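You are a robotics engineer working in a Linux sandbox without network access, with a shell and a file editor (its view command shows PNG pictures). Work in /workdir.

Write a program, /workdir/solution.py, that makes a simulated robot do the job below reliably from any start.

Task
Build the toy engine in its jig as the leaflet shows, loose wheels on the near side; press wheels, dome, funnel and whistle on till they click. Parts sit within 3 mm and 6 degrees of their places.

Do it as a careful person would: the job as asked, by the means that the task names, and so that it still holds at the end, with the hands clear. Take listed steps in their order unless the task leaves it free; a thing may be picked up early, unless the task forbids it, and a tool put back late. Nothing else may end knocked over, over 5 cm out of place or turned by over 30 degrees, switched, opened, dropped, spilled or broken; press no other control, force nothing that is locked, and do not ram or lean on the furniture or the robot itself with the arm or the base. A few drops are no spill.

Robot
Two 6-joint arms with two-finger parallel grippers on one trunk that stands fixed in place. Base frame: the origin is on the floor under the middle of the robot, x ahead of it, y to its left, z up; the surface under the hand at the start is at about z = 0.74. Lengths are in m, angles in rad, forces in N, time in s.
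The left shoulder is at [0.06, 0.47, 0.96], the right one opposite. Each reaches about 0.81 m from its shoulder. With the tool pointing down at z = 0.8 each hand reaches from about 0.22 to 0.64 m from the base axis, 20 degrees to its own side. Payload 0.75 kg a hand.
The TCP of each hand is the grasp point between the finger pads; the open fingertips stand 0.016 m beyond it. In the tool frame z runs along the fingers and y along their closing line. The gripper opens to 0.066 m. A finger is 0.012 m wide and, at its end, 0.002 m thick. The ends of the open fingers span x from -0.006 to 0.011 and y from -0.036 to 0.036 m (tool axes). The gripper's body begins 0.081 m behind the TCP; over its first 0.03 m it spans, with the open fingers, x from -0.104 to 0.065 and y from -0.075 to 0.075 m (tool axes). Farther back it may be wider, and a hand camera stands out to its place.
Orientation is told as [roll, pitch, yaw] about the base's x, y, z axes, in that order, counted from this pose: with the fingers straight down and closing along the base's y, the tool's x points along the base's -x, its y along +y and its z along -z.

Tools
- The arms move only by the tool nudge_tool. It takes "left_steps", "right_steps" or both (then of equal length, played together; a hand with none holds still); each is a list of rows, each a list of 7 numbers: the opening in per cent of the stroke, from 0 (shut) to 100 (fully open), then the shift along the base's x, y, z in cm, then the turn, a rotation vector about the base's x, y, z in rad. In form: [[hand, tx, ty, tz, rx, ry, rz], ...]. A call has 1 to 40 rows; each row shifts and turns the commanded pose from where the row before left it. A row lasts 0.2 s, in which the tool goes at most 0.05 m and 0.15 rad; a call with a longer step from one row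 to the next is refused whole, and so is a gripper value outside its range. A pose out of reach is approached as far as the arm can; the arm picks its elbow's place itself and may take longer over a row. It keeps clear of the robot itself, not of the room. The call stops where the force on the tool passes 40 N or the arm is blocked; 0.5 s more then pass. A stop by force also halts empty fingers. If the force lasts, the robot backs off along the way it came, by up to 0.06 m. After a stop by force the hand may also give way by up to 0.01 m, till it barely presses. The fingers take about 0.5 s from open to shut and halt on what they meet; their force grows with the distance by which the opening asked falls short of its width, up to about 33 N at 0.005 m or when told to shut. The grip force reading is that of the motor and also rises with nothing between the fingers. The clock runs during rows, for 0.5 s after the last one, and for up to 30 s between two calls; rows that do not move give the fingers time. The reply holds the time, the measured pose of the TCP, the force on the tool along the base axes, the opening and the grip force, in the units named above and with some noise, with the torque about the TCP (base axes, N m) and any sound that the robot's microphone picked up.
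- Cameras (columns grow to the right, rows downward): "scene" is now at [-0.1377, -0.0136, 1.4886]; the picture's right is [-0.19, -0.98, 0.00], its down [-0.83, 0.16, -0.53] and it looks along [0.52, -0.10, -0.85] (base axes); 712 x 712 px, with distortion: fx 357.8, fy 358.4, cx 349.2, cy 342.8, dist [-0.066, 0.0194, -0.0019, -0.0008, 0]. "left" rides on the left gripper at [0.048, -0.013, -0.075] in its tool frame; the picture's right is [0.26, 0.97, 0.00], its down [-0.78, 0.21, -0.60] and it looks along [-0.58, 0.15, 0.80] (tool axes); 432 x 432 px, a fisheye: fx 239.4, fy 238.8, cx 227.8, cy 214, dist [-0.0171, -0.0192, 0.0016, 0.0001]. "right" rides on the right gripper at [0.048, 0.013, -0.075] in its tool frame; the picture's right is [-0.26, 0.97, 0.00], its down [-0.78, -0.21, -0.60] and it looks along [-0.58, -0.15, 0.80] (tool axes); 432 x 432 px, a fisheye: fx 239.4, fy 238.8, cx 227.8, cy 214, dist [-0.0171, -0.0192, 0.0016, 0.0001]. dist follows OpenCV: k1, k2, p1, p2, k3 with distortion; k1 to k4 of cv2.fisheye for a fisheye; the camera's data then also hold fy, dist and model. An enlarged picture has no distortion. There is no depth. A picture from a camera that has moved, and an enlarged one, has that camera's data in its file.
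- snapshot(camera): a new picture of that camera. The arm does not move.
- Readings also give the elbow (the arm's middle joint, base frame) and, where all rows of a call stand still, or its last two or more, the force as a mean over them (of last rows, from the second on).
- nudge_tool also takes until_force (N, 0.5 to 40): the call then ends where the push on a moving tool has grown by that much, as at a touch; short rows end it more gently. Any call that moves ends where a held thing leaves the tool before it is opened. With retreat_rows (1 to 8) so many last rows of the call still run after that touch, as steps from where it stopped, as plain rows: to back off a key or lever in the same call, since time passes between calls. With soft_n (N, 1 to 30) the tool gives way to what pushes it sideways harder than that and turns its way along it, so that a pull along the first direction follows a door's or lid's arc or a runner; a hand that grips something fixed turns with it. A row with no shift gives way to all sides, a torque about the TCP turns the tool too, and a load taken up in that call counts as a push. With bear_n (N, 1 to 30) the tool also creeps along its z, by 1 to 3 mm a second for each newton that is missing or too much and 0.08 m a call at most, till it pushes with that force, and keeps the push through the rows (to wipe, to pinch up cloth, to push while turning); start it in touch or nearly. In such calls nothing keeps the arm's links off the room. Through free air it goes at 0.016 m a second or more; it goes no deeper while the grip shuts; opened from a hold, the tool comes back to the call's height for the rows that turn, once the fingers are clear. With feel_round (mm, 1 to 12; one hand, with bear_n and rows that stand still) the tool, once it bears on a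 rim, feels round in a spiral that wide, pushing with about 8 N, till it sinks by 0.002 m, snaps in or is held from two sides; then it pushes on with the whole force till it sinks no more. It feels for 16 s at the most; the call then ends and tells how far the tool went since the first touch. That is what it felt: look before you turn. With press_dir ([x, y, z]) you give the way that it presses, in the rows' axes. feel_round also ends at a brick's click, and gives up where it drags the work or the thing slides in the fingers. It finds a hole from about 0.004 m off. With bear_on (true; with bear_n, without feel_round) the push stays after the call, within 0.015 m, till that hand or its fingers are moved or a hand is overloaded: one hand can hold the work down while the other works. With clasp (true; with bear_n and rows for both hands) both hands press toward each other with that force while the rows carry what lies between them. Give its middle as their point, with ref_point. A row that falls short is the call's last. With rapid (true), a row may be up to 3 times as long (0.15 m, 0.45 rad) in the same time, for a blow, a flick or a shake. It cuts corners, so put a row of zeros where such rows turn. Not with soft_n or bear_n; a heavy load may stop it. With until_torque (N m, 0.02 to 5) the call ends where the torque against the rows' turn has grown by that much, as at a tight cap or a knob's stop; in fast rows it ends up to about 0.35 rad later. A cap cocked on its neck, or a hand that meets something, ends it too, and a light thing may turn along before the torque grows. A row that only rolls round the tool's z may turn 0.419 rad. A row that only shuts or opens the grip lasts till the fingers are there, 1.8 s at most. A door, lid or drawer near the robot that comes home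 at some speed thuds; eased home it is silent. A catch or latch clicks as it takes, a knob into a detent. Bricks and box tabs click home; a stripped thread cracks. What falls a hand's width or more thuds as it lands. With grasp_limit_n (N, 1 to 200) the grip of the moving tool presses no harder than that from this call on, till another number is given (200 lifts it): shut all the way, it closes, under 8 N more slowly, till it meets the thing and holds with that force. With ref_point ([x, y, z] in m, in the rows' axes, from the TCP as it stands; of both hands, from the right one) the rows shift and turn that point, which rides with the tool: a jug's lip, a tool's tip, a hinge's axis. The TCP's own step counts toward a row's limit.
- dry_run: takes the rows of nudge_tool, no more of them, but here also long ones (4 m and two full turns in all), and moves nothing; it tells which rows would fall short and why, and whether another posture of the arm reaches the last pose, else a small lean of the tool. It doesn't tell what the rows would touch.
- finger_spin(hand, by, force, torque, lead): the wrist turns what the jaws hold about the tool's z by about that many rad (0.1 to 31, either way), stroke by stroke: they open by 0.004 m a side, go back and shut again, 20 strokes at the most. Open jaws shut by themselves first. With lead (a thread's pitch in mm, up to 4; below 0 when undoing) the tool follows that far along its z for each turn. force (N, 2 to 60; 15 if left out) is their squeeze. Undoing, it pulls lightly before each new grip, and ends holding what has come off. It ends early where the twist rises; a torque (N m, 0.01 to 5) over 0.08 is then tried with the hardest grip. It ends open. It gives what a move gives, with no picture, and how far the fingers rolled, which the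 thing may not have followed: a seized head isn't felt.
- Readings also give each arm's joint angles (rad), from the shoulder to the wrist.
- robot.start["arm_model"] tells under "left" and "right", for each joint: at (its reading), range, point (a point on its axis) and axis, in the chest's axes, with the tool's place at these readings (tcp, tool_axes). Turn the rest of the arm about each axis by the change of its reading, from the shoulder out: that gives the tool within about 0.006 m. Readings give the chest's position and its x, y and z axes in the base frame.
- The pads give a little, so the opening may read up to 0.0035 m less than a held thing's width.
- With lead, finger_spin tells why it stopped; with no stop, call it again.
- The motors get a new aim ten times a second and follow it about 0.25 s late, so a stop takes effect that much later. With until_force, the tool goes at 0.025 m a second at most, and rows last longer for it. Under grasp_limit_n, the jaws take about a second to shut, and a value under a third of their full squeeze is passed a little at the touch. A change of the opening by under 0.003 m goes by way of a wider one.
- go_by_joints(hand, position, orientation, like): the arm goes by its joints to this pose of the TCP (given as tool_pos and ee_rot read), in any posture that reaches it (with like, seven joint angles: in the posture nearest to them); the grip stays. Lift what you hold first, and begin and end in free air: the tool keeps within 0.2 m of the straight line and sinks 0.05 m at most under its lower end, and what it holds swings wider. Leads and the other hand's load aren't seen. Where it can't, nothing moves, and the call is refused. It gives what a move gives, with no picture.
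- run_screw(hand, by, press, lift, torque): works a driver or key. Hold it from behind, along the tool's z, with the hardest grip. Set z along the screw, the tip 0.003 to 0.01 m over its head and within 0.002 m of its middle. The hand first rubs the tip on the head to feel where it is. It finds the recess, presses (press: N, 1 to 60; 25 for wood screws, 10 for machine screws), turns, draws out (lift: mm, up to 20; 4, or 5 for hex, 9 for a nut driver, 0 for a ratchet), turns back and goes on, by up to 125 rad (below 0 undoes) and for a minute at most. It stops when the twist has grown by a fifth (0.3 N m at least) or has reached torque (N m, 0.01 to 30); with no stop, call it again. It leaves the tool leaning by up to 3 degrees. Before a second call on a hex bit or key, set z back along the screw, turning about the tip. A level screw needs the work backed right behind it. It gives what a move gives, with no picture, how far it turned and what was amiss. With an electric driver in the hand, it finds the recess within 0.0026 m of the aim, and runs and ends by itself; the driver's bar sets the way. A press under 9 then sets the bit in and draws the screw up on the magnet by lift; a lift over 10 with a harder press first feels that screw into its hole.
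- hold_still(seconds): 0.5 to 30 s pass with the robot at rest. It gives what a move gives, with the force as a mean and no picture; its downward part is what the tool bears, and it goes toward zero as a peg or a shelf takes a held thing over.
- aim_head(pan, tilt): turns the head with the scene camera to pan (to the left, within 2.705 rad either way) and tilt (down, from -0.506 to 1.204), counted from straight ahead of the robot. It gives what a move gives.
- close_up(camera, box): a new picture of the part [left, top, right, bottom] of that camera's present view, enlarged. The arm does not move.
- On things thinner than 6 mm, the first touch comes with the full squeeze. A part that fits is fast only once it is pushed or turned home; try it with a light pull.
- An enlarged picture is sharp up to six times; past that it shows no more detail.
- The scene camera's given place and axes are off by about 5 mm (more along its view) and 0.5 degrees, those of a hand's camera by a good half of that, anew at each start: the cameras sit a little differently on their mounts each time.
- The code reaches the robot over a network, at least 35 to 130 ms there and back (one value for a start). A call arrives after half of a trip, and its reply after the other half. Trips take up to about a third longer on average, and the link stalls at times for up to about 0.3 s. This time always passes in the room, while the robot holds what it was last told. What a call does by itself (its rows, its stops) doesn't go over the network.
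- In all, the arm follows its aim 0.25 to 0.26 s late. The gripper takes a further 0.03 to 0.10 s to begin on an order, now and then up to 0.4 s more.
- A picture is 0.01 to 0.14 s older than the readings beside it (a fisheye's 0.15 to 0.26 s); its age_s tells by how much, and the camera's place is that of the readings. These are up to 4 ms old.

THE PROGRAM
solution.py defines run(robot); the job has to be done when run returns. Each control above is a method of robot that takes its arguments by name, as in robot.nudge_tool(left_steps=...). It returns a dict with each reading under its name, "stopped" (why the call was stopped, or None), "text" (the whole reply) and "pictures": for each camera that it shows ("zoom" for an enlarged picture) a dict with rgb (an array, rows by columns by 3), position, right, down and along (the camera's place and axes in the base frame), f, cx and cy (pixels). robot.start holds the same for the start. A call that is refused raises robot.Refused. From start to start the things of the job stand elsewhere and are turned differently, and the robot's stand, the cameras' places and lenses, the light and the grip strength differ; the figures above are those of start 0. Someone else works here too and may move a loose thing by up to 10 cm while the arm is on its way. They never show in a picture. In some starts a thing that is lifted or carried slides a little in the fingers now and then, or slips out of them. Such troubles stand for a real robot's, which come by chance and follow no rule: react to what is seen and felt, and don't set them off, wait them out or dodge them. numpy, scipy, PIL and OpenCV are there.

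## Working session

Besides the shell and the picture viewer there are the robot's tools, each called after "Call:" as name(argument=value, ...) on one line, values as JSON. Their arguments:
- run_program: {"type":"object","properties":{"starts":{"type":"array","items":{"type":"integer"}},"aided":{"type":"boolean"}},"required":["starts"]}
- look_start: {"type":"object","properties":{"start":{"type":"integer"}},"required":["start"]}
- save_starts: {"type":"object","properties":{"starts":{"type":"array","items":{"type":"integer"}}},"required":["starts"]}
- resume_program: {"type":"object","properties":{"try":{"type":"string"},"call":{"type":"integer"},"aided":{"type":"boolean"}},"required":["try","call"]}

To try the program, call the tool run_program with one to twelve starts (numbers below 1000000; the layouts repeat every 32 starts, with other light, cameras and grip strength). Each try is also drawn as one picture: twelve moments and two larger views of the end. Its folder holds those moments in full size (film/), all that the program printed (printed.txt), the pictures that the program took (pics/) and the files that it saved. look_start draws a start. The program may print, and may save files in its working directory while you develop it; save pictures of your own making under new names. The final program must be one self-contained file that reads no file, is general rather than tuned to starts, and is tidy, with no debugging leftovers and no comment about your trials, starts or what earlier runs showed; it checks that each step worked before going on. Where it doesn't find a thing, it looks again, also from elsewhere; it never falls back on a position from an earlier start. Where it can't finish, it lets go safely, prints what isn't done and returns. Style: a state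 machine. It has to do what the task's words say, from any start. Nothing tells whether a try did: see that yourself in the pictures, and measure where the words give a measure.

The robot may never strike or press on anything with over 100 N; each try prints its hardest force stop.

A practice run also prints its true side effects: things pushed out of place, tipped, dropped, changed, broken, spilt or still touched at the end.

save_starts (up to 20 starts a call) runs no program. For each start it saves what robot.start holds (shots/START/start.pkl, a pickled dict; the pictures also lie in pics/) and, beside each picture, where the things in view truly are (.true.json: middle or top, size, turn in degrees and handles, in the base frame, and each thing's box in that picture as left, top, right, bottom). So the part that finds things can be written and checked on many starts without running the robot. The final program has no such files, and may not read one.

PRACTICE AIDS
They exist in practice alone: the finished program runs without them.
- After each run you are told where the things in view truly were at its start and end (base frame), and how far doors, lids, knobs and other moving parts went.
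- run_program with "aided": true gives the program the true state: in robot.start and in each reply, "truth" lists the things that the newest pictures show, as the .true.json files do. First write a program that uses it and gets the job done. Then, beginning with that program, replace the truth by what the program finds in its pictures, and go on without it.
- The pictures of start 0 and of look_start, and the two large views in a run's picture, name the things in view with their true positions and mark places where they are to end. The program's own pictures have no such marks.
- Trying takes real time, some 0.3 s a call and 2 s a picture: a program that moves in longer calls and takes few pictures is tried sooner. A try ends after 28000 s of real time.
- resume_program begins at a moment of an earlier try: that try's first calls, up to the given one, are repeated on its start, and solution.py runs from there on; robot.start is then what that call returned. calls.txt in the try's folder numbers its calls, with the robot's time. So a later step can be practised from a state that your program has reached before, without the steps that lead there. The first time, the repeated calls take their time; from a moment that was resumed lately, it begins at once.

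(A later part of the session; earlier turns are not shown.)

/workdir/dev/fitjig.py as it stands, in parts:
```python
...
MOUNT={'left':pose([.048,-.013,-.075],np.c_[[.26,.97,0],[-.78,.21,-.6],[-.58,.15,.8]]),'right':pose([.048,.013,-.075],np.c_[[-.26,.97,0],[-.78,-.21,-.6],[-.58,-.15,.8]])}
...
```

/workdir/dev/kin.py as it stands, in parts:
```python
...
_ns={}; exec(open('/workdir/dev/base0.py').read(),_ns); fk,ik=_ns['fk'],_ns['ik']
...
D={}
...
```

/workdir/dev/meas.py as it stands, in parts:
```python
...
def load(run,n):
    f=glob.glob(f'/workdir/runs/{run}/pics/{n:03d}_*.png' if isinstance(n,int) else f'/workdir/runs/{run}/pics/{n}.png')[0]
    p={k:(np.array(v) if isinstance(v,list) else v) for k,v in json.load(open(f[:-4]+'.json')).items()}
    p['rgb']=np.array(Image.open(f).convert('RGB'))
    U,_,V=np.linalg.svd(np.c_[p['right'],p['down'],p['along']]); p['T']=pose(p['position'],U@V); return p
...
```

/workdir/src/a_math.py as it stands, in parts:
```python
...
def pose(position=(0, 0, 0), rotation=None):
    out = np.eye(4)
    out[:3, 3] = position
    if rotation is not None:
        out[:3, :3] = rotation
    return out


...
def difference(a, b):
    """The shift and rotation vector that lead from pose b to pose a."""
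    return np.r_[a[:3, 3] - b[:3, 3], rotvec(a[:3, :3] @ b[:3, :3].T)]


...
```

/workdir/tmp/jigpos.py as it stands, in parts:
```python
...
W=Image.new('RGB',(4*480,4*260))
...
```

```bash
cd /workdir && cat dev/kin.py dev/fitjig.py dev/mjig.py dev/meas.py dev/mont.py dev/e3.py
```

```text
exec(open("/workdir/dev/fitjig.py").read().rsplit("if __name__",1)[0])
_ns={}; exec(open('/workdir/dev/base0.py').read(),_ns); fk,ik=_ns['fk'],_ns['ik']
from scipy.optimize import least_squares
out=pickle.load(open('/workdir/tmp/jigfits.pkl','rb'))
D={}
for st,o in out.items():
    L=[e for e in pickle.load(open(f'/workdir/runs/006_start{st}/log.pkl','rb'))]
    prev=[L[i-1] for i,e in enumerate(L) if e['tag']=='snap'][1:]
    for (n,T,s,c,cov),e in zip(o['views'],prev):
        h=n.split('_')[1]; p=load(f'006_start{st}',n)
        tool=pose(e['r'][h+'_tool_pos'],_ns['Rrpy'](e['r'][h+'_ee_rot']))
        if s>.88 and c>90: D.setdefault((st,h),[]).append(dict(read=p['T'],true=T,cov=cov,tool=tool,q=ik(h,tool[:3,3],tool[:3,:3]),qc=ik(h,*e['cmd'][h]),qr=_ns['q6'](e['r'],h)))
if __name__=='__main__':
  for k in ((0,'right'),(1,'left')):
    print(k); M=np.array([inv(d['tool'])@d['read'] for d in D[k]]); print('mount',M.mean(0)[:3,3]*1e3,M.std(0)[:3,3]*1e3, M.mean(0)[:3,:3].round(4).tolist())
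    for d in D[k]:
        Tt=d['true']@inv(MOUNT[k[1]]); Tr=d['read']@inv(MOUNT[k[1]]); e=difference(Tt,Tr)
        print(d['q'],'world',e[:3]*1e3,e[3:]/DEG,'tool',Tr[:3,:3].T@e[:3]*1e3,Tr[:3,:3].T@e[3:]/DEG,'dq',(ik(k[1],Tt[:3,3],Tt[:3,:3])-ik(k[1],Tr[:3,3],Tr[:3,:3]))/DEG)
import os; os.environ['OMP_NUM_THREADS']='1'; os.environ['OPENBLAS_NUM_THREADS']='1'
src=open('/workdir/dev/mjig.py').read().split("if __name__")[0]; exec(src)
exec(open('/workdir/src/d_vision.py').read())
import time
JIG=build(par)
def finger(k,gap=66):
    r=lambda z,x0,x1,t:np.array([(x0,gap/2,z),(x1,gap/2,z),(x1,gap/2+t,z),(x0,gap/2+t,z)])*[1,k,1]
    return Shape().solid([r(16,-4,6,3),r(-55,-24,28,26)])
FING=[finger(1),finger(-1)]
MOUNT={'left':pose([.048,-.013,-.075],np.c_[[.26,.97,0],[-.78,.21,-.6],[-.58,.15,.8]]),'right':pose([.048,.013,-.075],np.c_[[-.26,.97,0],[-.78,-.21,-.6],[-.58,-.15,.8]])}
for h in MOUNT: U,_,V=np.linalg.svd(MOUNT[h][:3,:3]); MOUNT[h][:3,:3]=U@V
def matpts(c): 
    g=np.stack(np.meshgrid(np.arange(-.2,.2,.01),np.arange(-.5,.5,.01),[0]),-1).reshape(-1,3); return g+[c[0],c[1],.74]
def odraw(v,rgb,m,size=432):
    o=Outline(v,m.bodies,m.hiders,m.motion); uv=v.project(apply(m.motion,o.points)); s=size/rgb.shape[0]
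    im=cv2.resize(rgb,None,fx=s,fy=s,interpolation=cv2.INTER_CUBIC)
    for (u,w),r in zip(uv,o.rim): cv2.circle(im,(int(((u+.5)*s-.5)*16),int(((w+.5)*s-.5)*16)),12,(0,255,0) if r else (0,128,255),-1,cv2.LINE_AA,4)
    cv2.putText(im,f'{m.score:.2f} {m.count}',(5,20),0,.6,(255,0,255),2); return im
def tile(ims,cols,out='/workdir/tmp/m.png'):
    while len(ims)%cols: ims=ims+[ims[0]*0]
    Image.fromarray(np.vstack([np.hstack(ims[i:i+cols]) for i in range(0,len(ims),cols)])).save(out)
if __name__=='__main__':
  out={}; ims=[]
  for st in (0,1,2,5,8,10):
    run=f'006_start{st}'; names=[f.split('/')[-1][:-4] for f in sorted(glob.glob(f'/workdir/runs/{run}/pics/*.png'))][3:]
    p=load(run,names[0]); v=View(p); yc=np.arctan2(p['along'][1],p['along'][0])*.7; v.balance(matpts([.48,yc]))
    J=pose([.48,yc,.74]); m=Match([v],[Body(JIG,J,'wood')],[],J[:3,3],spread_of([.05,.05,0],[0,0,.03])); J=m.motion@J
    p=load(run,names[7]); v=View(p); v.balance(matpts([.48,yc])); m=Match([v],[Body(JIG,J,'wood')],[],J[:3,3],spread_of([.004,.004,.001],[.005,.005,.02])); J=m.motion@J
    print(st,J[:3,3]*1e3,rotvec(J[:3,:3])/DEG,m.score); out[st]=dict(J=J,views=[],scene=names[7]); t0=time.time()
    for i,n in enumerate(names[8:]):
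        p=load(run,n); v=View(p); v.balance(matpts(J[:3,3])); h=n.split('_')[1]; tool=v.pose@inv(MOUNT[h])
        m=Match([v],[Body(JIG,J,'wood')],[Body(f,tool,'black') for f in FING],tool[:3,3],spread_of(.006,.04))
        out[st]['views'].append((n,inv(m.motion)@v.pose,m.score,m.count,m.covariance))
        if st in (1,5) and i%4==0: ims.append(odraw(v,p['rgb'],m))
    print(np.array([x[2] for x in out[st]['views']]),time.time()-t0)
  tile(ims,4); pickle.dump(out,open('/workdir/tmp/jigfits.pkl','wb'))
exec(open('/workdir/dev/meas.py').read())
par=dict(w=20.05,base=20,top=55.7,step=35.9,end=119,sh=102,uw=8,uz=37,lw=5.45,lz=26,pr=5,h1=152,h2=95.7,h3=120.4,h4=120.4,ch=1.5,cz=2.2,sy=110.45,sr=3.85,sz=50.6,b0=120,b1=149.9,bw=30.25,bz=28.9,c0=95,c1=118.8,cw0=21,cw1=30.25,ckz=28.9,scy=135,scr=3,bbw=20,bev=1.0)
def build(p):
    g=type('o',(),p); s=Shape()
    o=[(-g.end,g.base),(g.end,g.base),(g.end,g.step),(g.sh,g.step),(g.sh,g.top)]
    for c in (52,0,-52): o+=[(c+g.uw,g.top),(c+g.uw,g.uz),(c+g.lw,g.uz),(c+g.lw,g.lz),(c-g.lw,g.lz),(c-g.lw,g.uz),(c-g.uw,g.uz),(c-g.uw,g.top)]
    o+=[(-g.sh,g.top),(-g.sh,g.step),(-g.end,g.step)]
    s.prism(o,(-g.w,g.w),solid=False)
    def box(x,y,z): s.solid(list(itertools.product(x,y,z)))
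    W=(-g.w,g.w); box(W,(-g.end,g.end),(g.base,g.lz))
    for a,b,c,d in ((-g.end,-52-g.lw,-g.sh,-52-g.uw),(-52+g.lw,-g.lw,-52+g.uw,-g.uw),(g.lw,52-g.lw,g.uw,52-g.uw),(52+g.lw,g.end,52+g.uw,g.sh)):
        box(W,(a,b),(g.lz-1,g.step)); box(W,(c,d),(g.step-1,g.top))
    s.slab((-g.bbw,g.bbw),(-g.end,g.end),(0,g.base))
    for y,h in ((78,g.h1),(26,g.h2),(-26,g.h3),(-78,g.h4)): s.lathe([(g.pr,g.top-1),(g.pr,h-g.cz),(g.pr-g.ch,h)],(0,y))
    for k in (1,-1):
        s.lathe([(g.sr,g.step-1),(g.sr,g.sz-2),(g.sr-1.3,g.sz)],(0,k*g.sy))
        s.slab((-g.bw,g.bw),sorted((k*g.b0,k*g.b1)),(0,g.bz)); s.mark(circle(g.scr,g.bz+.3,(0,k*g.scy)),Z)
        for j in (1,-1): s.slab(sorted((j*g.cw0,j*g.cw1)),sorted((k*g.c0,k*g.c1)),(0,g.ckz))
    return s
if __name__=='__main__':
    J=pose([.4805,-.1975,.74],rot(Z*0.0))
    V=[load('005_start0',n) for n in (13,14,15)]+[load('002_start0',8)]+[load('004_start0',n) for n in (4,10,15,21,26)]
    _,Ts,info=fit(build,par,[],V,[inv(p['T'])@J for p in V],sig=(20,16,12,10,8,8,6,6,4,4,3,2,2))
    sheet(V,info)
    pickle.dump(Ts,open('/workdir/tmp/Ts.pkl','wb'))
    for p,T in zip(V,Ts): d=difference(J@inv(T),p['T']); print(d[:3]*1000,d[3:]/DEG)
"""multi-view parametric edge fit, for measuring dimensions"""
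import json,glob,pickle
from PIL import Image
for f in ('a_math','b_shape'): exec(open(f'/workdir/src/{f}.py').read())
np.set_printoptions(precision=2,suppress=True,linewidth=170)
def load(run,n):
    f=glob.glob(f'/workdir/runs/{run}/pics/{n:03d}_*.png' if isinstance(n,int) else f'/workdir/runs/{run}/pics/{n}.png')[0]
    p={k:(np.array(v) if isinstance(v,list) else v) for k,v in json.load(open(f[:-4]+'.json')).items()}
    p['rgb']=np.array(Image.open(f).convert('RGB'))
    U,_,V=np.linalg.svd(np.c_[p['right'],p['down'],p['along']]); p['T']=pose(p['position'],U@V); return p
def prj(p,C):
    x,y,z=C.T
    if p.get('model')=='fisheye':
        r=np.hypot(x,y); th=np.arctan2(r,z); k=p['dist']; t=th*(1+k[0]*th**2+k[1]*th**4+k[2]*th**6+k[3]*th**8)/np.maximum(r,1e-9)
        return np.stack([p['f']*x*t+p['cx'],p['fy']*y*t+p['cy']],-1)
    a,b=x/z,y/z
    if 'dist' not in p: return np.stack([p['f']*a+p['cx'],p['f']*b+p['cy']],-1)
    k1,k2,p1,p2,k3=p['dist']; r2=a*a+b*b; s=1+k1*r2+k2*r2*r2
    return np.stack([p['f']*(a*s+2*p1*a*b+p2*(r2+2*a*a))+p['cx'],p['fy']*(b*s+p1*(r2+2*b*b)+2*p2*a*b)+p['cy']],-1)
def samples(p,shape,T,occ=(),sp=5):
    """T: shape in camera frame"""
    eye=inv(T)[:3,3]; mid=shape.ends.mean(1); fr=np.einsum('ekj,ej->ek',shape.normals,eye-mid)>0
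    use=np.where(shape.kinds==SMOOTH,fr[:,0]!=fr[:,1],np.where(shape.kinds==RIDGE,fr.any(1),fr.all(1)))
    use&=apply(T,mid)[:,2]>0.01
    idx=np.flatnonzero(use); L=np.linalg.norm(prj(p,apply(T,shape.ends[idx,0]))-prj(p,apply(T,shape.ends[idx,1])),axis=1)
    n=np.minimum(np.floor(L/sp+np.random.RandomState(0).rand(len(L))).astype(int),300); e=np.repeat(idx,n); t=np.concatenate([(np.arange(k)+.5)/k for k in n if k])
    P=apply(T,pts(shape,e,t)); ok=~Body(shape,T).hides(np.zeros(3),P)
    for o in occ: ok&=~o.hides(np.zeros(3),P,skin=-0.5*MM)
    uv=prj(p,P); N=p['rgb'].shape[0]; ok&=(uv>3).all(1)&(uv<N-4).all(1)&(P[:,2]>0.01)
    e,t,P,uv=e[ok],t[ok],P[ok],uv[ok]
    d=unit(prj(p,P+1e-4*unit((shape.ends[e,1]-shape.ends[e,0])@T[:3,:3].T))-uv)
    return e,t,uv,np.c_[d[:,1],-d[:,0]]
def pts(shape,e,t): return shape.ends[e,0]*(1-t[:,None])+shape.ends[e,1]*t[:,None]
def profile(p,uv,nr,L):
    if 'im' not in p: p['im']=cv2.GaussianBlur(np.sqrt(p['rgb'].astype(np.float32)+8)*22,(0,0),0.7)
    s=np.arange(-L-1,L+1.1,0.5); tg=np.c_[-nr[:,1],nr[:,0]]; v=0
    for k in (-2,-1,0,1,2):
        q=(uv[:,None]+nr[:,None]*s[None,:,None]+k*tg[:,None]).astype(np.float32)
        v=v+cv2.remap(p['im'],q[...,0],q[...,1],cv2.INTER_LINEAR,borderMode=cv2.BORDER_REPLICATE)/5
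    g=np.linalg.norm(v[:,2:]-v[:,:-2],axis=2); a,b,c=g[:,:-2],g[:,1:-1],g[:,2:]
    pk=(b>a)&(b>=c)&(b>2.0); off=s[2:-2]+np.where(pk,0.25*(a-c)/np.minimum(a-2*b+c,-1e-6),0)
    return off,np.where(pk,b/(b+8),0)
def draw(p,uv,w=None,scale=1):
    im=cv2.resize(p['rgb'],None,fx=scale,fy=scale,interpolation=cv2.INTER_CUBIC)
    for i,(u,v) in enumerate(uv):
        cv2.circle(im,(int(((u+.5)*scale-.5)*16),int(((v+.5)*scale-.5)*16)),14,(0,255,0) if w is None or w[i]>0.1 else (255,0,255),-1,cv2.LINE_AA,4)
    return im
def fit(build,par,free,views,Ts,sig=(8,6,4,3,2,1.5,1,1,0.8),occ=None,prior=None,place=None):
    """views: pictures; Ts: shape-in-camera poses (free); place(par,i) overrides them"""
    par=dict(par); Ts=[T.copy() for T in Ts]; p0=dict(par); T0=[T.copy() for T in Ts]
    for s in sig:
        fr=free if s<=3 else []
        sh=build(par); alt=[build({**par,k:par[k]+0.02}) for k in fr]; n=len(fr); npose=0 if place else 6
        H=np.zeros((n+npose*len(views),)*2); g=np.zeros(len(H)); info=[]
        for i,(p,T) in enumerate(zip(views,Ts)):
            if place: T=Ts[i]=place(par,i)
            e,t,uv,nr=samples(p,sh,T,occ[i] if occ else ()); P=apply(T,pts(sh,e,t)); c=P.mean(0)
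            off,st=profile(p,uv,nr,int(3*s+2)); k=st*np.exp(-off**2/(2*s*s)); w=k.sum(1); r=(k*off).sum(1)/(w+1e-9); w=w/(w+0.15)
            J=np.zeros((len(e),len(H)))
            for j,a in enumerate(alt): J[:,j]=((prj(p,apply(place({**par,fr[j]:par[fr[j]]+0.02},i) if place else T,pts(a,e,t)))-uv)*nr).sum(1)/0.02
            for j in range(npose): J[:,n+6*i+j]=((prj(p,apply(motion(np.eye(6)[j]*1e-5,c),P))-uv)*nr).sum(1)/1e-5
            H+=J.T@(J*w[:,None]); g+=J.T@(w*r); info.append((c,uv,w,r))
            if npose:
                pr=np.array(prior[i] if prior else [.02]*3+[.1]*3)/max(1,s); sl=slice(n+6*i,n+6*i+6)
                H[sl,sl]+=np.diag(1/pr**2); d=T0[i]@inv(T); g[sl]+=np.r_[apply(d,c)-c,rotvec(d[:3,:3])]/pr**2
        for j,k in enumerate(fr): H[j,j]+=2; g[j]+=1*(p0[k]-par[k])
        if not len(H): continue
        x=np.linalg.solve(H,g)
        for j,k in enumerate(fr): par[k]+=x[j]
        for i in range(len(views) if npose else 0): Ts[i]=motion(x[n+6*i:n+6*i+6],info[i][0])@Ts[i]
    sd=np.sqrt(np.diag(np.linalg.inv(H)))
    if free: print({k:(round(float(par[k]),2),round(float(sd[j]),2)) for j,k in enumerate(free)})
    return par,Ts,info
def sheet(views,info,cols=3,size=640,out='/workdir/tmp/m.png'):
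    rows=(len(views)+cols-1)//cols; W=Image.new('RGB',(cols*size,rows*size))
    for i,(p,f) in enumerate(zip(views,info)): W.paste(Image.fromarray(draw(p,f[1],f[2],size/p['rgb'].shape[0])),((i%cols)*size,(i//cols)*size))
    W.save(out)
import sys,glob
from PIL import Image, ImageDraw
def mont(files,cols,size,out='/workdir/tmp/m.png'):
    rows=(len(files)+cols-1)//cols
    W=Image.new('RGB',(cols*size,rows*size))
    for i,f in enumerate(files):
        im=Image.open(f).convert('RGB'); s=size/max(im.size); im=im.resize((int(im.size[0]*s),int(im.size[1]*s)),Image.LANCZOS)
        ImageDraw.Draw(im).text((3,3),f.split('/')[-1][:-4],fill=(255,0,255))
        W.paste(im,((i%cols)*size,(i//cols)*size))
    W.save(out)
if __name__=='__main__':
    cols,size,d=int(sys.argv[1]),int(sys.argv[2]),sys.argv[3]
    fs=[]
    for a in sys.argv[4:]:
        if a.isdigit(): fs+=sorted(glob.glob(f'{d}/pics/{int(a):03d}_*.png'))
        else: fs+=sorted(glob.glob(f'{d}/{a}'))
    mont(fs,cols,size)
def run(robot):
    b=B(robot); rs=np.random.RandomState(1)
    b.go('left',[0.25,0.55,1.12],R0); b.go('right',[0.25,-0.55,1.12],R0)
    s=b.snap('scene')
    pan=robot.start['head pan, tilt'][0]; yc=pan*0.7
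    for x in (0.62,0.36):
        for y in (0.36,0,-0.36): b.zoom('scene',boxat(s,[x,y+yc,0.75],s['f']*(0.24 if x>.5 else 0.29)))
    b.zoom('scene',boxat(s,[0.48,yc,0.79],s['f']*0.22))
    for h,k in (('right',-1),('left',1)):
        n=0
        while n<16:
            p=np.array([rs.uniform(.3,.52),yc+k*rs.uniform(-.08,.25),rs.uniform(.94,.98)])
            t=rs.uniform(0,0.75); az=rs.uniform(-1,1)+np.arctan2(p[1]-k*.47,p[0]-.06)
            R=Rv(np.array([np.sin(az),-np.cos(az),0])*t)@Rz(rs.uniform(-1.6,1.6)-k*.6)@R0
            q=ik(h,p,R)
            if q is None or q[2]<0.5 or abs(q[3])>1.6 or q[4]<0.4 or q[4]>2.0 or abs(q[5])>2.5: continue
            c=p+R@[.048,0,-.075]; d=np.array([.48,yc,.78])-c
            if (R@[-.58,0,.8])@d/np.linalg.norm(d)<0.75: continue
            n+=1
            b.go(h,p,R,still=2); b.snap(h)
        b.go(h,[0.25,k*0.55,1.12],R0)
    if abs(pan+0.194)<0.01 or abs(pan-0.028)<0.01:
        for p0,R in (([0.45,-0.2,0.95],R0),([0.45,0.0,0.95],Rx(0.6)@Rz(1.57)@R0)):
            b.go('right',p0,R,still=3,tag='fr')
            for ax in range(3):
                for d in [1]*8+[-1]*16+[1]*14: b.go('right',b.cmd['right'][0]+np.eye(3)[ax]*d*.001,tag='fr')
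            for i in range(6): b.rec(robot.hold_still(seconds=2),'fr')
            for i in range(30): b.go('right',p0+rs.randn(3)*.01,Rv(rs.randn(3)*.03)@R,tag='fr')
    b.save()
```

View /workdir/start0/pics/000_scene.png

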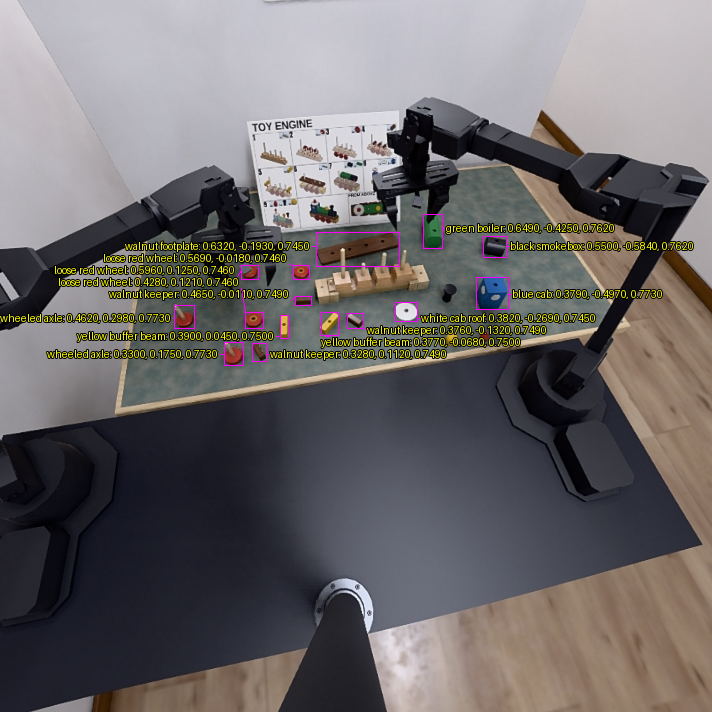

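```bash
cd /workdir && ls runs/002_start0/pics runs/005_start0/pics | grep png | tr '\n' ' ' && python3 dev/kin.py | cut -c1-220
```

```text
000_left.png 000_right.png 000_scene.png 002_scene.png 003_zoom.png 004_zoom.png 005_zoom.png 006_zoom.png 007_zoom.png 008_zoom.png 000_left.png 000_right.png 000_scene.png 003_zoom.png 004_zoom.png 005_zoom.png 007_zoom.png 008_zoom.png 009_zoom.png 010_zoom.png 011_zoom.png 012_zoom.png 013_zoom.png 014_zoom.png 015_zoom.png 017_scene.png 021_zoom.png 022_zoom.png 024_zoom.png 025_zoom.png 028_zoom.png 029_zoom.png 031_zoom.png 032_zoom.png 035_zoom.png 036_zoom.png 038_zoom.png 039_zoom.png 042_zoom.png 043_zoom.png 045_zoom.png 046_zoom.png 047_right.png (0, 'right')
mount [ 48.04  12.38 -74.39] [0.33 0.25 0.2 ] [[-0.2549, -0.776, -0.5769], [0.967, -0.2052, -0.1511], [-0.0011, -0.5964, 0.8027]]
[ 0.85 -0.01  2.   -0.09  0.77 -0.29] world [ 7.24  6.73 -8.14] [-3.3  -2.11  3.26] tool [-5.55 -2.38 11.29] [ 1.83  1.54 -4.5 ] dq [ 1.16  2.79 -1.81 -3.88  0.09 -0.57]
[ 0.49 -0.34  2.42 -0.19  0.59 -0.17] world [ 6.93  5.54 -6.62] [-4.09 -0.91  3.36] tool [-5.3   0.98  9.67] [ 1.72  1.24 -4.94] dq [ 2.18  2.98 -1.12 -5.74 -0.4   2.01]
[ 0.27  0.35  1.49  0.    1.3  -1.54] world [  4.42   1.78 -10.97] [-4.44 -0.1   2.75] tool [-0.66 -4.71 10.98] [-0.96  4.33 -2.76] dq [ 1.96  2.2  -1.16 -4.45  0.13  0.41]
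[ 0.72 -0.09  2.02  0.23  0.88  0.6 ] world [  2.87   4.58 -11.6 ] [-3.42 -1.74  3.19] tool [-1.18  0.12 12.74] [ 2.92 -0.4  -4.03] dq [ 1.79  2.41 -1.01 -3.92 -0.4  -0.08]
[ 0.1   0.14  1.91  0.65  1.   -1.63] world [ -2.57   7.66 -15.55] [-4.24  0.18  3.9 ] tool [ 2.32  4.21 16.85] [-1.61  4.13 -3.68] dq [ 2.84  1.89 -0.89 -4.63 -0.86  0.81]
[ 0.32 -0.1   2.13  0.34  0.95  0.2 ] world [ -0.92   2.73 -13.6 ] [-3.92 -0.4   3.76] tool [ 2.05 -1.83 13.63] [ 3.61  0.64 -4.02] dq [ 2.52  2.   -0.17 -4.21 -1.06  0.41]
[ 1.03  0.23  1.76 -0.47  0.81  1.45] world [ 7.37  9.12 -4.46] [-2.61 -2.25  3.06] tool [-2.87  8.62  8.66] [ 0.53 -1.79 -4.21] dq [ 0.61  2.46 -2.19 -2.87  0.3  -1.62]
[ 0.95  0.03  1.89 -0.3   1.08  0.35] world [ 9.89  4.47 -4.6 ] [-3.03 -2.33  2.88] tool [-9.11 -1.89  7.23] [ 3.13 -0.47 -3.6 ] dq [ 0.8   2.31 -1.36 -3.77 -0.03 -0.78]
[ 0.44 -0.14  2.09  0.11  1.11  0.28] world [  3.43  -1.13 -11.17] [-3.66 -0.77  3.34] tool [-2.89 -2.82 11.02] [ 3.6   0.04 -3.49] dq [ 1.78  1.97 -0.05 -3.9  -1.02 -0.11]
[0.3  0.06 1.85 0.35 0.87 0.01] world [  2.04   5.61 -14.43] [-4.15 -0.1   3.45] tool [ 2.22  0.29 15.46] [ 2.87  1.69 -4.25] dq [ 2.05  2.44 -1.19 -4.26 -0.08  0.07]
[ 0.15 -0.37  2.47  0.78  0.55 -1.42] world [  0.78  10.51 -11.43] [-4.28  0.07  4.01] tool [-0.16  7.45 13.64] [-1.03  2.77 -5.07] dq [ 3.76  2.63 -1.09 -5.43 -1.84  1.98]
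[ 0.55  0.25  1.73 -0.25  0.75  0.  ] world [ 6.71  5.94 -8.24] [-3.91 -1.1   3.14] tool [-5.18  2.54 10.72] [ 2.16  0.73 -4.6 ] dq [ 1.28  2.46 -1.77 -4.05  0.38 -0.36]
[ 0.74  0.47  1.25 -0.41  1.26 -1.14] world [ 9.07  4.74 -3.71] [-3.67 -2.13  1.86] tool [-2.32 -8.65  6.18] [ 1.24  3.48 -2.8 ] dq [ 1.05  2.48 -2.35 -4.04  0.65 -0.56]
[ 0.16  0.19  1.74  0.11  1.18 -1.11] world [  3.03   1.32 -12.08] [-4.38  0.3   3.18] tool [-0.95 -2.59 12.22] [ 0.83  4.28 -3.22] dq [ 2.18  2.09 -0.73 -4.56 -0.31  0.61]
[ 0.33 -0.45  2.47  0.68  0.66  0.49] world [  0.18   7.9  -13.81] [-3.73 -0.58  3.96] tool [ 4.13 -3.7  14.91] [ 2.8   0.48 -4.67] dq [ 3.07  3.04 -0.6  -3.26 -1.88 -0.55]
(1, 'left')
mount [ 48.35 -12.78 -74.74] [0.12 0.2  0.15] [[0.2559, -0.7763, -0.5761], [0.9667, 0.2054, 0.1525], [-0.0001, -0.5959, 0.803]]
[ 1.17  0.74  0.84 -0.12  1.42  0.71] world [ 6.53 -5.73 -0.71] [-0.61 -1.52  2.25] tool [-8.18 -2.1   2.17] [-0.55 -1.62 -2.19] dq [ 0.13  1.57 -2.54 -1.51  0.13  2.42]
[ 0.54  0.56  1.09  0.1   1.47 -1.27] world [ 6.73 -2.94 -3.52] [ 1.39 -1.14  2.65] tool [-0.89  7.24  3.63] [-1.04  1.62 -2.56] dq [ 0.62  1.44 -1.87 -1.91 -0.08  3.4 ]
[ 0.69  0.02  1.96  0.62  0.76 -0.3 ] world [ 4.88 -2.12 -2.75] [1.02 0.36 1.78] tool [-3.68  2.7   3.88] [-1.38  0.1  -1.56] dq [ 0.47  0.98 -1.1  -2.25 -0.41  3.62]
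[ 0.59  0.32  1.49  0.19  1.25 -0.48] world [ 6.36 -3.74 -0.46] [ 1.71 -0.61  2.4 ] tool [-6.41  3.54  1.  ] [-1.77  0.84 -2.28] dq [ 0.81  1.42 -2.29 -2.17  0.71  3.88]
[ 0.65  0.01  2.06  0.73  0.67 -1.84] world [ 4.18 -2.34 -4.16] [1.14 0.6  1.67] tool [2.24 2.87 5.19] [ 0.11  1.44 -1.54] dq [ 0.61  1.11 -1.06 -2.51 -0.61  3.98]
[ 0.34  0.31  1.6   0.75  1.12 -1.41] world [ 4.36 -2.98 -2.59] [2.76 1.59 2.11] tool [-1.16  4.34  3.79] [-0.48  2.65 -2.71] dq [ 1.08  1.13 -2.4  -3.42  0.36  5.79]
[ 0.98  0.33  1.51 -0.4   1.11  1.87] world [ 6.4  -6.98  1.74] [-1.01 -1.51  1.18] tool [-0.22 -9.58  0.94] [ 1.32 -0.81 -1.51] dq [ 0.21  1.06 -1.54 -1.26 -0.49  2.1 ]
[ 0.7  -0.05  1.92  0.03  1.27 -0.44] world [10.62 -2.79 -3.67] [ 0.76 -1.42  1.8 ] tool [-7.01  8.55  3.46] [-1.62  0.04 -1.79] dq [ 0.09  1.6  -1.16 -1.57 -1.07  2.35]
[ 0.59  0.26  1.61 -0.27  0.99 -0.58] world [ 4.39 -5.5  -2.04] [-0.25 -2.17  1.53] tool [-6.31  1.72  3.31] [-2.13 -0.25 -1.59] dq [ 0.94  0.61  0.07 -2.46 -1.71  4.  ]
[0.73 0.23 1.77 0.09 0.72 1.07] world [ 5.37 -4.52 -0.88] [-0.1  -0.51  1.39] tool [-2.98 -5.28  3.65] [ 0.13 -0.95 -1.13] dq [ 0.37  1.03 -1.2  -1.42 -0.41  2.55]
[ 0.63 -0.17  2.22 -0.22  0.5   0.6 ] world [ 4.45 -6.28  3.1 ] [-0.54 -0.22  0.73] tool [-6.12 -5.46  1.25] [ 0.02 -0.44 -0.83] dq [ 0.61  0.92 -1.44 -0.94  0.26  2.1 ]
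```

```bash
cd /workdir && cat > dev/kin2.py <<'EOF'
exec(open("/workdir/dev/kin.py").read().split("if __name__=='__main__':\n  for k in ((0")[0])
SH,SG,L1,A1,L2,L3=[_ns[k] for k in 'SH SG L1 A1 L2 L3'.split()]
Rz,Ry=_ns['Rz'],_ns['Ry']
def axes(h,q):
    q=np.asarray(q)*SG[h]; W=Rz(q[0]); F=W@Ry(q[1]+q[2]); G=F@Rz(q[3]); R=G@Ry(q[4])@Rz(q[5])
    el=SH[h]+W@Ry(q[1]+A1)[:,2]*L1; wr=el+F[:,2]*L2; tcp=wr+R[:,2]*L3
    ax=np.array([Z,W[:,1],W[:,1],F[:,2],G[:,1],R[:,2]])*SG[h][:,None]; pt=np.array([SH[h],SH[h],el,el,wr,wr])
    masses=[(0.8,(SH[h]+el)/2,1),(0.6,(el+wr)/2,2),(0.9,wr+R[:,2]*.08,5)]
    tau=np.array([sum(np.cross(c-pt[j],[0,0,-9.8*m])@ax[j] for m,c,k in masses if k>=j or (k==2 and j==3)) for j in range(6)])
    return ax,pt,tcp,R,tau
def design(h,d,terms):
    ax,pt,tcp,R,tau=axes(h,d['q']); Jq=np.c_[np.cross(ax,tcp-pt),ax].T; cols=[];pri=[];nm=[]
    def add(c,p,n): 
        c=np.atleast_2d(c.T).T
        for i in range(c.shape[1]): cols.append(c[:,i]); pri.append(np.broadcast_to(p,c.shape[1])[i]); nm.append(n+str(i))
    if 'off' in terms: add(Jq,.04,'off')
    if 'world' in terms: 
        add(np.r_[np.eye(3),np.zeros((3,3))],.005,'wt'); add(np.r_[np.cross(np.eye(3),tcp-[.48,0,.74]).T,np.eye(3)],.01,'wr')
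    if 'mount' in terms:
        c=d['read'][:3,3]; add(np.r_[R,np.zeros((3,3))],.003,'mt'); add(np.r_[np.cross(R.T,tcp-c).T,R],.01,'mr')
    if 'sag' in terms: add((Jq*tau)[:,1:5],np.array([.01,.02,.05,.05]),'sag')
    if 'sign' in terms: add((Jq*np.tanh(tau/.05))[:,1:5],.01,'sgn')
    if 'back' in terms: add(Jq*np.tanh((d['qc']-d['q'])/.003),.01,'back')
    if 'gain' in terms: add(Jq*d['q'],.01,'gain')
    if 'sin' in terms: add(Jq*np.sin(d['q']),.01,'sin'); add(Jq*np.cos(d['q']),.01,'cos')
    return np.array(cols).T,np.array(pri),nm
def obs(h,d):
    M=MOUNT[h]; 
    Mm=MEAN[h]
    Tr=d['read']@inv(Mm); Tt=d['true']@inv(Mm); return difference(Tt,Tr)
MEAN={}
for h in HANDS:
    M=np.mean([inv(d['tool'])@d['read'] for k in D if k[1]==h for d in D[k]],0); U,_,V=np.linalg.svd(M[:3,:3]); MEAN[h]=pose(M[:3,3],U@V)
def fitall(terms,verbose=False):
    res=[];
    for k,ds in D.items():
        h=k[1]; A=[];y=[];W=[]
        for d in ds:
            a,pri,nm=design(h,d,terms); A.append(a); y.append(obs(h,d)); C=d['cov']+np.diag([.0002]*3+[.001]*3)**2; W.append(np.linalg.inv(C))
        H=np.diag(1/pri**2)+sum(a.T@w@a for a,w in zip(A,W)); g=sum(a.T@w@b for a,w,b in zip(A,W,y))
        x=np.linalg.solve(H,g); loo=[]
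        for a,w,b in zip(A,W,y):
            xi=np.linalg.solve(H-a.T@w@a,g-a.T@w@b); loo.append(b-a@xi)
        res+=loo
        if verbose: print(k,len(ds),{n:round(float(v*1e3),0) for n,v in zip(nm,x) if n[:2] not in('wt','wr','mt','mr')}); print('    ',np.sqrt((np.array(loo)**2).mean(0))*[1e3,1e3,1e3,1/DEG,1/DEG,1/DEG], (x*1e3)[6:18].round(0))
    res=np.array(res); print(terms,'LOO rms',np.sqrt((res**2).mean(0))*[1e3,1e3,1e3,1/DEG,1/DEG,1/DEG],'med',np.median(abs(res),0)*1.48*[1e3,1e3,1e3,1/DEG,1/DEG,1/DEG])
print('meas sd',np.median([np.sqrt(np.diag(d['cov'])) for k in D for d in D[k]],0)*[1e3,1e3,1e3,1/DEG,1/DEG,1/DEG])
for h in HANDS: print(h,MEAN[h].round(4).tolist())
b=['off','world','mount']
for t in (['off'],['off','world'],b,b+['sag'],b+['sign'],b+['back'],b+['gain'],b+['sin'],b+['sag','sign'],b+['sag','sign','back'],b+['sag','sign','back','sin']): fitall(t)
fitall(b+['sag','sign','back'],True)
EOF
python3 dev/kin2.py | cut -c1-420
```

```text
meas sd [0.61 0.5  0.66 0.13 0.17 0.1 ]
left [[0.2558, -0.7759, -0.5766, 0.0482], [0.9667, 0.2051, 0.1529, -0.0128], [-0.0004, -0.5966, 0.8026, -0.0746], [0.0, 0.0, 0.0, 1.0]]
right [[-0.2561, -0.7755, -0.5771, 0.0481], [0.9666, -0.2057, -0.1526, 0.0126], [-0.0004, -0.5969, 0.8023, -0.0744], [0.0, 0.0, 0.0, 1.0]]
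['off'] LOO rms [2.9  2.25 2.61 0.45 0.66 0.35] med [3.11 1.82 2.45 0.48 0.68 0.23]
['off', 'world'] LOO rms [1.9  1.42 1.49 0.31 0.39 0.18] med [1.62 1.36 1.44 0.2  0.26 0.15]
['off', 'world', 'mount'] LOO rms [1.15 0.85 1.21 0.27 0.36 0.13] med [0.81 0.6  0.84 0.17 0.24 0.11]
['off', 'world', 'mount', 'sag'] LOO rms [1.17 0.87 1.23 0.27 0.36 0.13] med [0.84 0.66 0.89 0.16 0.25 0.12]
['off', 'world', 'mount', 'sign'] LOO rms [1.16 0.86 1.22 0.27 0.36 0.13] med [0.8  0.62 0.83 0.17 0.23 0.11]
['off', 'world', 'mount', 'back'] LOO rms [1.28 0.95 1.23 0.28 0.36 0.15] med [0.9  0.67 0.95 0.17 0.24 0.12]
['off', 'world', 'mount', 'gain'] LOO rms [1.15 0.88 1.22 0.27 0.37 0.16] med [0.9  0.71 0.84 0.16 0.25 0.11]
['off', 'world', 'mount', 'sin'] LOO rms [1.16 0.9  1.2  0.27 0.38 0.16] med [0.82 0.7  0.84 0.17 0.24 0.11]
['off', 'world', 'mount', 'sag', 'sign'] LOO rms [1.17 0.91 1.23 0.28 0.37 0.14] med [0.84 0.69 0.92 0.15 0.28 0.12]
['off', 'world', 'mount', 'sag', 'sign', 'back'] LOO rms [1.3  1.15 1.31 0.29 0.38 0.18] med [0.98 0.71 0.93 0.18 0.27 0.13]
['off', 'world', 'mount', 'sag', 'sign', 'back', 'sin'] LOO rms [1.31 1.2  1.37 0.3  0.41 0.2 ] med [0.98 0.67 0.95 0.2  0.27 0.12]
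(0, 'right') 15 {'off0': 24.0, 'off1': -0.0, 'off2': 2.0, 'off3': -76.0, 'off4': 10.0, 'off5': -9.0, 'sag0': -0.0, 'sag1': -2.0, 'sag2': 6.0, 'sag3': -1.0, 'sgn0': -0.0, 'sgn1': 0.0, 'sgn2': -1.0, 'sgn3': 1.0, 'back0': -0.0, 'back1': 0.0, 'back2': -0.0, 'back3': 0.0, 'back4': -0.0, 'back5': -0.0}
     [0.7  0.47 0.46 0.12 0.12 0.08] [ 1.  5. -6. -2. 12. -5. -0. -2.  7. -0.  4.  0.]
(0, 'left') 10 {'off0': 5.0, 'off1': 9.0, 'off2': 27.0, 'off3': -16.0, 'off4': -18.0, 'off5': -33.0, 'sag0': 0.0, 'sag1': -7.0, 'sag2': 1.0, 'sag3': 13.0, 'sgn0': 1.0, 'sgn1': 2.0, 'sgn2': -1.0, 'sgn3': -0.0, 'back0': 0.0, 'back1': 0.0, 'back2': 1.0, 'back3': -0.0, 'back4': 1.0, 'back5': 0.0}
     [0.46 0.78 1.04 0.2  0.26 0.12] [ 1.  4.  4.  2.  5. -8.  1. -0. -2. -3. -4.  2.]
(1, 'right') 14 {'off0': -2.0, 'off1': -1.0, 'off2': -10.0, 'off3': -1.0, 'off4': 2.0, 'off5': -4.0, 'sag0': 0.0, 'sag1': 2.0, 'sag2': -8.0, 'sag3': -6.0, 'sgn0': -0.0, 'sgn1': -1.0, 'sgn2': 1.0, 'sgn3': 0.0, 'back0': -0.0, 'back1': -0.0, 'back2': -0.0, 'back3': -1.0, 'back4': -0.0, 'back5': -0.0}
     [0.92 0.72 1.13 0.2  0.29 0.12] [ 2.  1. -6.  2.  9.  3.  0. -4. -1.  1. -0.  1.]
(1, 'left') 11 {'off0': 11.0, 'off1': -1.0, 'off2': -3.0, 'off3': -35.0, 'off4': -24.0, 'off5': 53.0, 'sag0': 0.0, 'sag1': 3.0, 'sag2': -3.0, 'sag3': 8.0, 'sgn0': -0.0, 'sgn1': -0.0, 'sgn2': -0.0, 'sgn3': -1.0, 'back0': -1.0, 'back1': -1.0, 'back2': -0.0, 'back3': 1.0, 'back4': 1.0, 'back5': 1.0}
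     [1.22 0.62 1.94 0.31 0.38 0.13] [ 2. -3. -1.  3.  6. -0. -1. -1. -1.  3.  2. -3.]
(2, 'right') 9 {'off0': 9.0, 'off1': 10.0, 'off2': 3.0, 'off3': -22.0, 'off4': -7.0, 'off5': 5.0, 'sag0': -0.0, 'sag1': -2.0, 'sag2': 6.0, 'sag3': -7.0, 'sgn0': 1.0, 'sgn1': 0.0, 'sgn2': 0.0, 'sgn3': 2.0, 'back0': -1.0, 'back1': -1.0, 'back2': -1.0, 'back3': 1.0, 'back4': -1.0, 'back5': 0.0}
     [1.4  0.95 1.2  0.33 0.31 0.14] [ 0.  1.  2.  3.  4. -1. -2. -1.  3. -1. -3.  1.]
(2, 'left') 6 {'off0': -26.0, 'off1': -6.0, 'off2': 10.0, 'off3': 63.0, 'off4': 49.0, 'off5': 2.0, 'sag0': 1.0, 'sag1': -5.0, 'sag2': -12.0, 'sag3': 14.0, 'sgn0': -0.0, 'sgn1': 1.0, 'sgn2': 3.0, 'sgn3': -6.0, 'back0': 3.0, 'back1': 3.0, 'back2': 2.0, 'back3': 5.0, 'back4': 0.0, 'back5': 5.0}
     [2.08 2.97 1.65 0.7  0.62 0.38] [  6.   1.  -3.  -2.   6. -13.  -1.   1.  -0.   5.   3.  -1.]
(5, 'right') 13 {'off0': 9.0, 'off1': -0.0, 'off2': 5.0, 'off3': 30.0, 'off4': -35.0, 'off5': -26.0, 'sag0': -0.0, 'sag1': -1.0, 'sag2': 7.0, 'sag3': 1.0, 'sgn0': -0.0, 'sgn1': 0.0, 'sgn2': -1.0, 'sgn3': 0.0, 'back0': -0.0, 'back1': -0.0, 'back2': -0.0, 'back3': -1.0, 'back4': -0.0, 'back5': -0.0}
     [0.86 0.43 0.92 0.17 0.3  0.09] [ -6.   3.   1.  14.  23. -15.  -1.  -1.   2.   2.   3.  -1.]
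(5, 'left') 9 {'off0': -3.0, 'off1': 15.0, 'off2': 22.0, 'off3': 2.0, 'off4': 3.0, 'off5': 1.0, 'sag0': -1.0, 'sag1': -7.0, 'sag2': 7.0, 'sag3': 10.0, 'sgn0': 1.0, 'sgn1': 1.0, 'sgn2': -0.0, 'sgn3': -0.0, 'back0': 1.0, 'back1': 1.0, 'back2': -0.0, 'back3': 1.0, 'back4': 1.0, 'back5': 2.0}
     [2.83 2.3  2.8  0.53 0.83 0.33] [-6. 11.  7.  4.  9. -7.  0. -1.  2.  2.  5.  0.]
(8, 'right') 11 {'off0': 3.0, 'off1': 7.0, 'off2': 4.0, 'off3': -35.0, 'off4': -9.0, 'off5': -0.0, 'sag0': -0.0, 'sag1': -1.0, 'sag2': 2.0, 'sag3': -7.0, 'sgn0': 0.0, 'sgn1': 0.0, 'sgn2': -1.0, 'sgn3': -0.0, 'back0': -0.0, 'back1': -0.0, 'back2': -1.0, 'back3': -1.0, 'back4': -0.0, 'back5': 0.0}
     [1.03 0.64 0.81 0.19 0.28 0.17] [ 3.  0. -3. -3. -5.  6. -2.  1. -3.  4.  3. -1.]
(8, 'left') 11 {'off0': -7.0, 'off1': 2.0, 'off2': -30.0, 'off3': 30.0, 'off4': 5.0, 'off5': 2.0, 'sag0': -0.0, 'sag1': 8.0, 'sag2': 1.0, 'sag3': -3.0, 'sgn0': 0.0, 'sgn1': -2.0, 'sgn2': -0.0, 'sgn3': -2.0, 'back0': -1.0, 'back1': -0.0, 'back2': -0.0, 'back3': 1.0, 'back4': 0.0, 'back5': 0.0}
     [1.14 1.33 1.36 0.38 0.41 0.15] [  6.  -4.  -4. -13.   9.  -5.   0.   1.   3.  -0.  -1.  -1.]
(10, 'right') 14 {'off0': 13.0, 'off1': -0.0, 'off2': 5.0, 'off3': -17.0, 'off4': -13.0, 'off5': -21.0, 'sag0': -0.0, 'sag1': 0.0, 'sag2': 4.0, 'sag3': -4.0, 'sgn0': -0.0, 'sgn1': 0.0, 'sgn2': -1.0, 'sgn3': 1.0, 'back0': -0.0, 'back1': 0.0, 'back2': 0.0, 'back3': -0.0, 'back4': -0.0, 'back5': -0.0}
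     [0.88 0.4  0.84 0.12 0.27 0.08] [ 3.  5.  1.  6.  9. -2. -4.  1.  4. 10. -2. -2.]
(10, 'left') 10 {'off0': -6.0, 'off1': 12.0, 'off2': 6.0, 'off3': -11.0, 'off4': 4.0, 'off5': -8.0, 'sag0': -0.0, 'sag1': -1.0, 'sag2': -1.0, 'sag3': 8.0, 'sgn0': 1.0, 'sgn1': 0.0, 'sgn2': -0.0, 'sgn3': -2.0, 'back0': -0.0, 'back1': 1.0, 'back2': 0.0, 'back3': -1.0, 'back4': 1.0, 'back5': -0.0}
     [1.55 1.36 0.69 0.17 0.38 0.32] [ 0.  3.  7.  4.  2. -5. -3.  0.  1.  1.  0.  1.]
['off', 'world', 'mount', 'sag', 'sign', 'back'] LOO rms [1.3  1.15 1.31 0.29 0.38 0.18] med [0.98 0.71 0.93 0.18 0.27 0.13]
```

```bash
cd /workdir && cat dev/e2.py && python3 dev/mont.py 3 600 runs/005_start0 3 4 5 7 8 9 10 11 12 && python3 -c "
import json
d=json.load(open('shots/0/pics/000_scene.true.json')) if __import__('os').path.exists('shots/0/pics/000_scene.true.json') else None
print(d if d is None else str(d)[:1500])"; ls shots/0 shots/0/*
```

```text
def run(robot):
    b=B(robot); np.set_printoptions(precision=2,suppress=True,linewidth=150)
    b.go('left',[0.3,0.45,1.1],R0); b.go('right',[0.3,-0.45,1.1],R0)
    s=robot.start['pictures']['scene']
    for P in ([.46,.30,.77],[.33,.15,.77],[.41,.08,.75],[.377,-.1,.75],[.33,-.41,.75],[.38,-.5,.77],[.42,-.37,.76],[.55,-.58,.76],[.65,-.425,.76],[.49,-.1,.79],[.49,-.2,.81],[.49,-.3,.79]):
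        b.zoom('scene',boxat(s,P,30))
    r=robot.aim_head(pan=0,tilt=0.45); b.rec(r); s=b.snap('scene')
    H=Rx(np.pi/2)@R0
    P=np.array([0.28,0.0,1.30])
    b.go('right',[0.3,-0.3,1.2],R0)
    for g in (100,0):
      for roll in ((0,0.8,1.57,2.36) if g else (2.36,1.57,0,-1.2)):
        b.grip['right']=g
        b.go('right',P,H@Rz(roll),still=3); b.show('right',roll)
        b.zoom('scene',boxat(s,P+[0,-0.08,0],110)); b.zoom('scene',boxat(s,P+[0,-0.03,0],55))
    b.snap('right')
    b.save()
{'time_s': 0.0, 'things': [{'name': 'wheeled axle', 'centre': [0.33, 0.175, 0.773], 'size': [0.044, 0.044, 0.066], 'yaw': 126.0, 'tilt': 0, 'foot_top_z': [0.74, 0.806], 'box': [224, 342, 243, 365]}, {'name': 'walnut keeper', 'centre': [0.328, 0.112, 0.749], 'size': [0.015, 0.04, 0.019], 'yaw': 113.0, 'tilt': 0, 'foot_top_z': [0.74, 0.759], 'box': [252, 343, 266, 361]}, {'name': 'wheeled axle', 'centre': [0.679, 0.133, 0.773], 'size': [0.044, 0.044, 0.066], 'yaw': 136.0, 'tilt': 0, 'foot_top_z': [0.74, 0.806]}, {'name': 'walnut keeper', 'centre': [0.465, -0.011, 0.749], 'size': [0.015, 0.04, 0.019], 'yaw': -7.0, 'tilt': 0, 'foot_top_z': [0.74, 0.759], 'box': [295, 296, 311, 305]}, {'name': 'wheeled axle', 'centre': [0.462, 0.298, 0.773], 'size': [0.044, 0.044, 0.066], 'yaw': -92.0, 'tilt': 0, 'foot_top_z': [0.74, 0.806], 'box': [174, 305, 194, 328]}, {'name': 'walnut keeper', 'centre': [0.376, -0.132, 0.749], 'size': [0.015, 0.04, 0.019], 'yaw': 131.0, 'tilt': 0, 'foot_top_z': [0.74, 0.759], 'box': [347, 313, 363, 328]}, {'name': 'yellow buffer beam', 'centre': [0.377, -0.068, 0.75], 'size': [0.016, 0.058, 0.02], 'yaw': 43.0, 'tilt': 0, 'foot_top_z': [0.74, 0.76], 'box': [321, 312, 338, 335]}, {'name': 'yellow buffer beam', 'centre': [0.39, 0.045, 0.75], 'size': [0.016, 0.058, 0.02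], 'yaw': 83.0, 'tilt': 0, 'foot_top_z': [0.74, 0.76], 'box': [280, 315, 288, 338]}, {'name': 'walnut footplate', 'centre': [0.632, -0.193, 0.745], 'size': [0.24, 0.058, 0.01], 'yaw': -82.0, 'tilt': 
shots/0/start.pkl

shots/0:
pics
start.pkl

shots/0/pics:
000_left.json
000_left.png
000_left.true.json
000_right.json
000_right.png
000_right.true.json
000_scene.json
000_scene.png
000_scene.true.json
```

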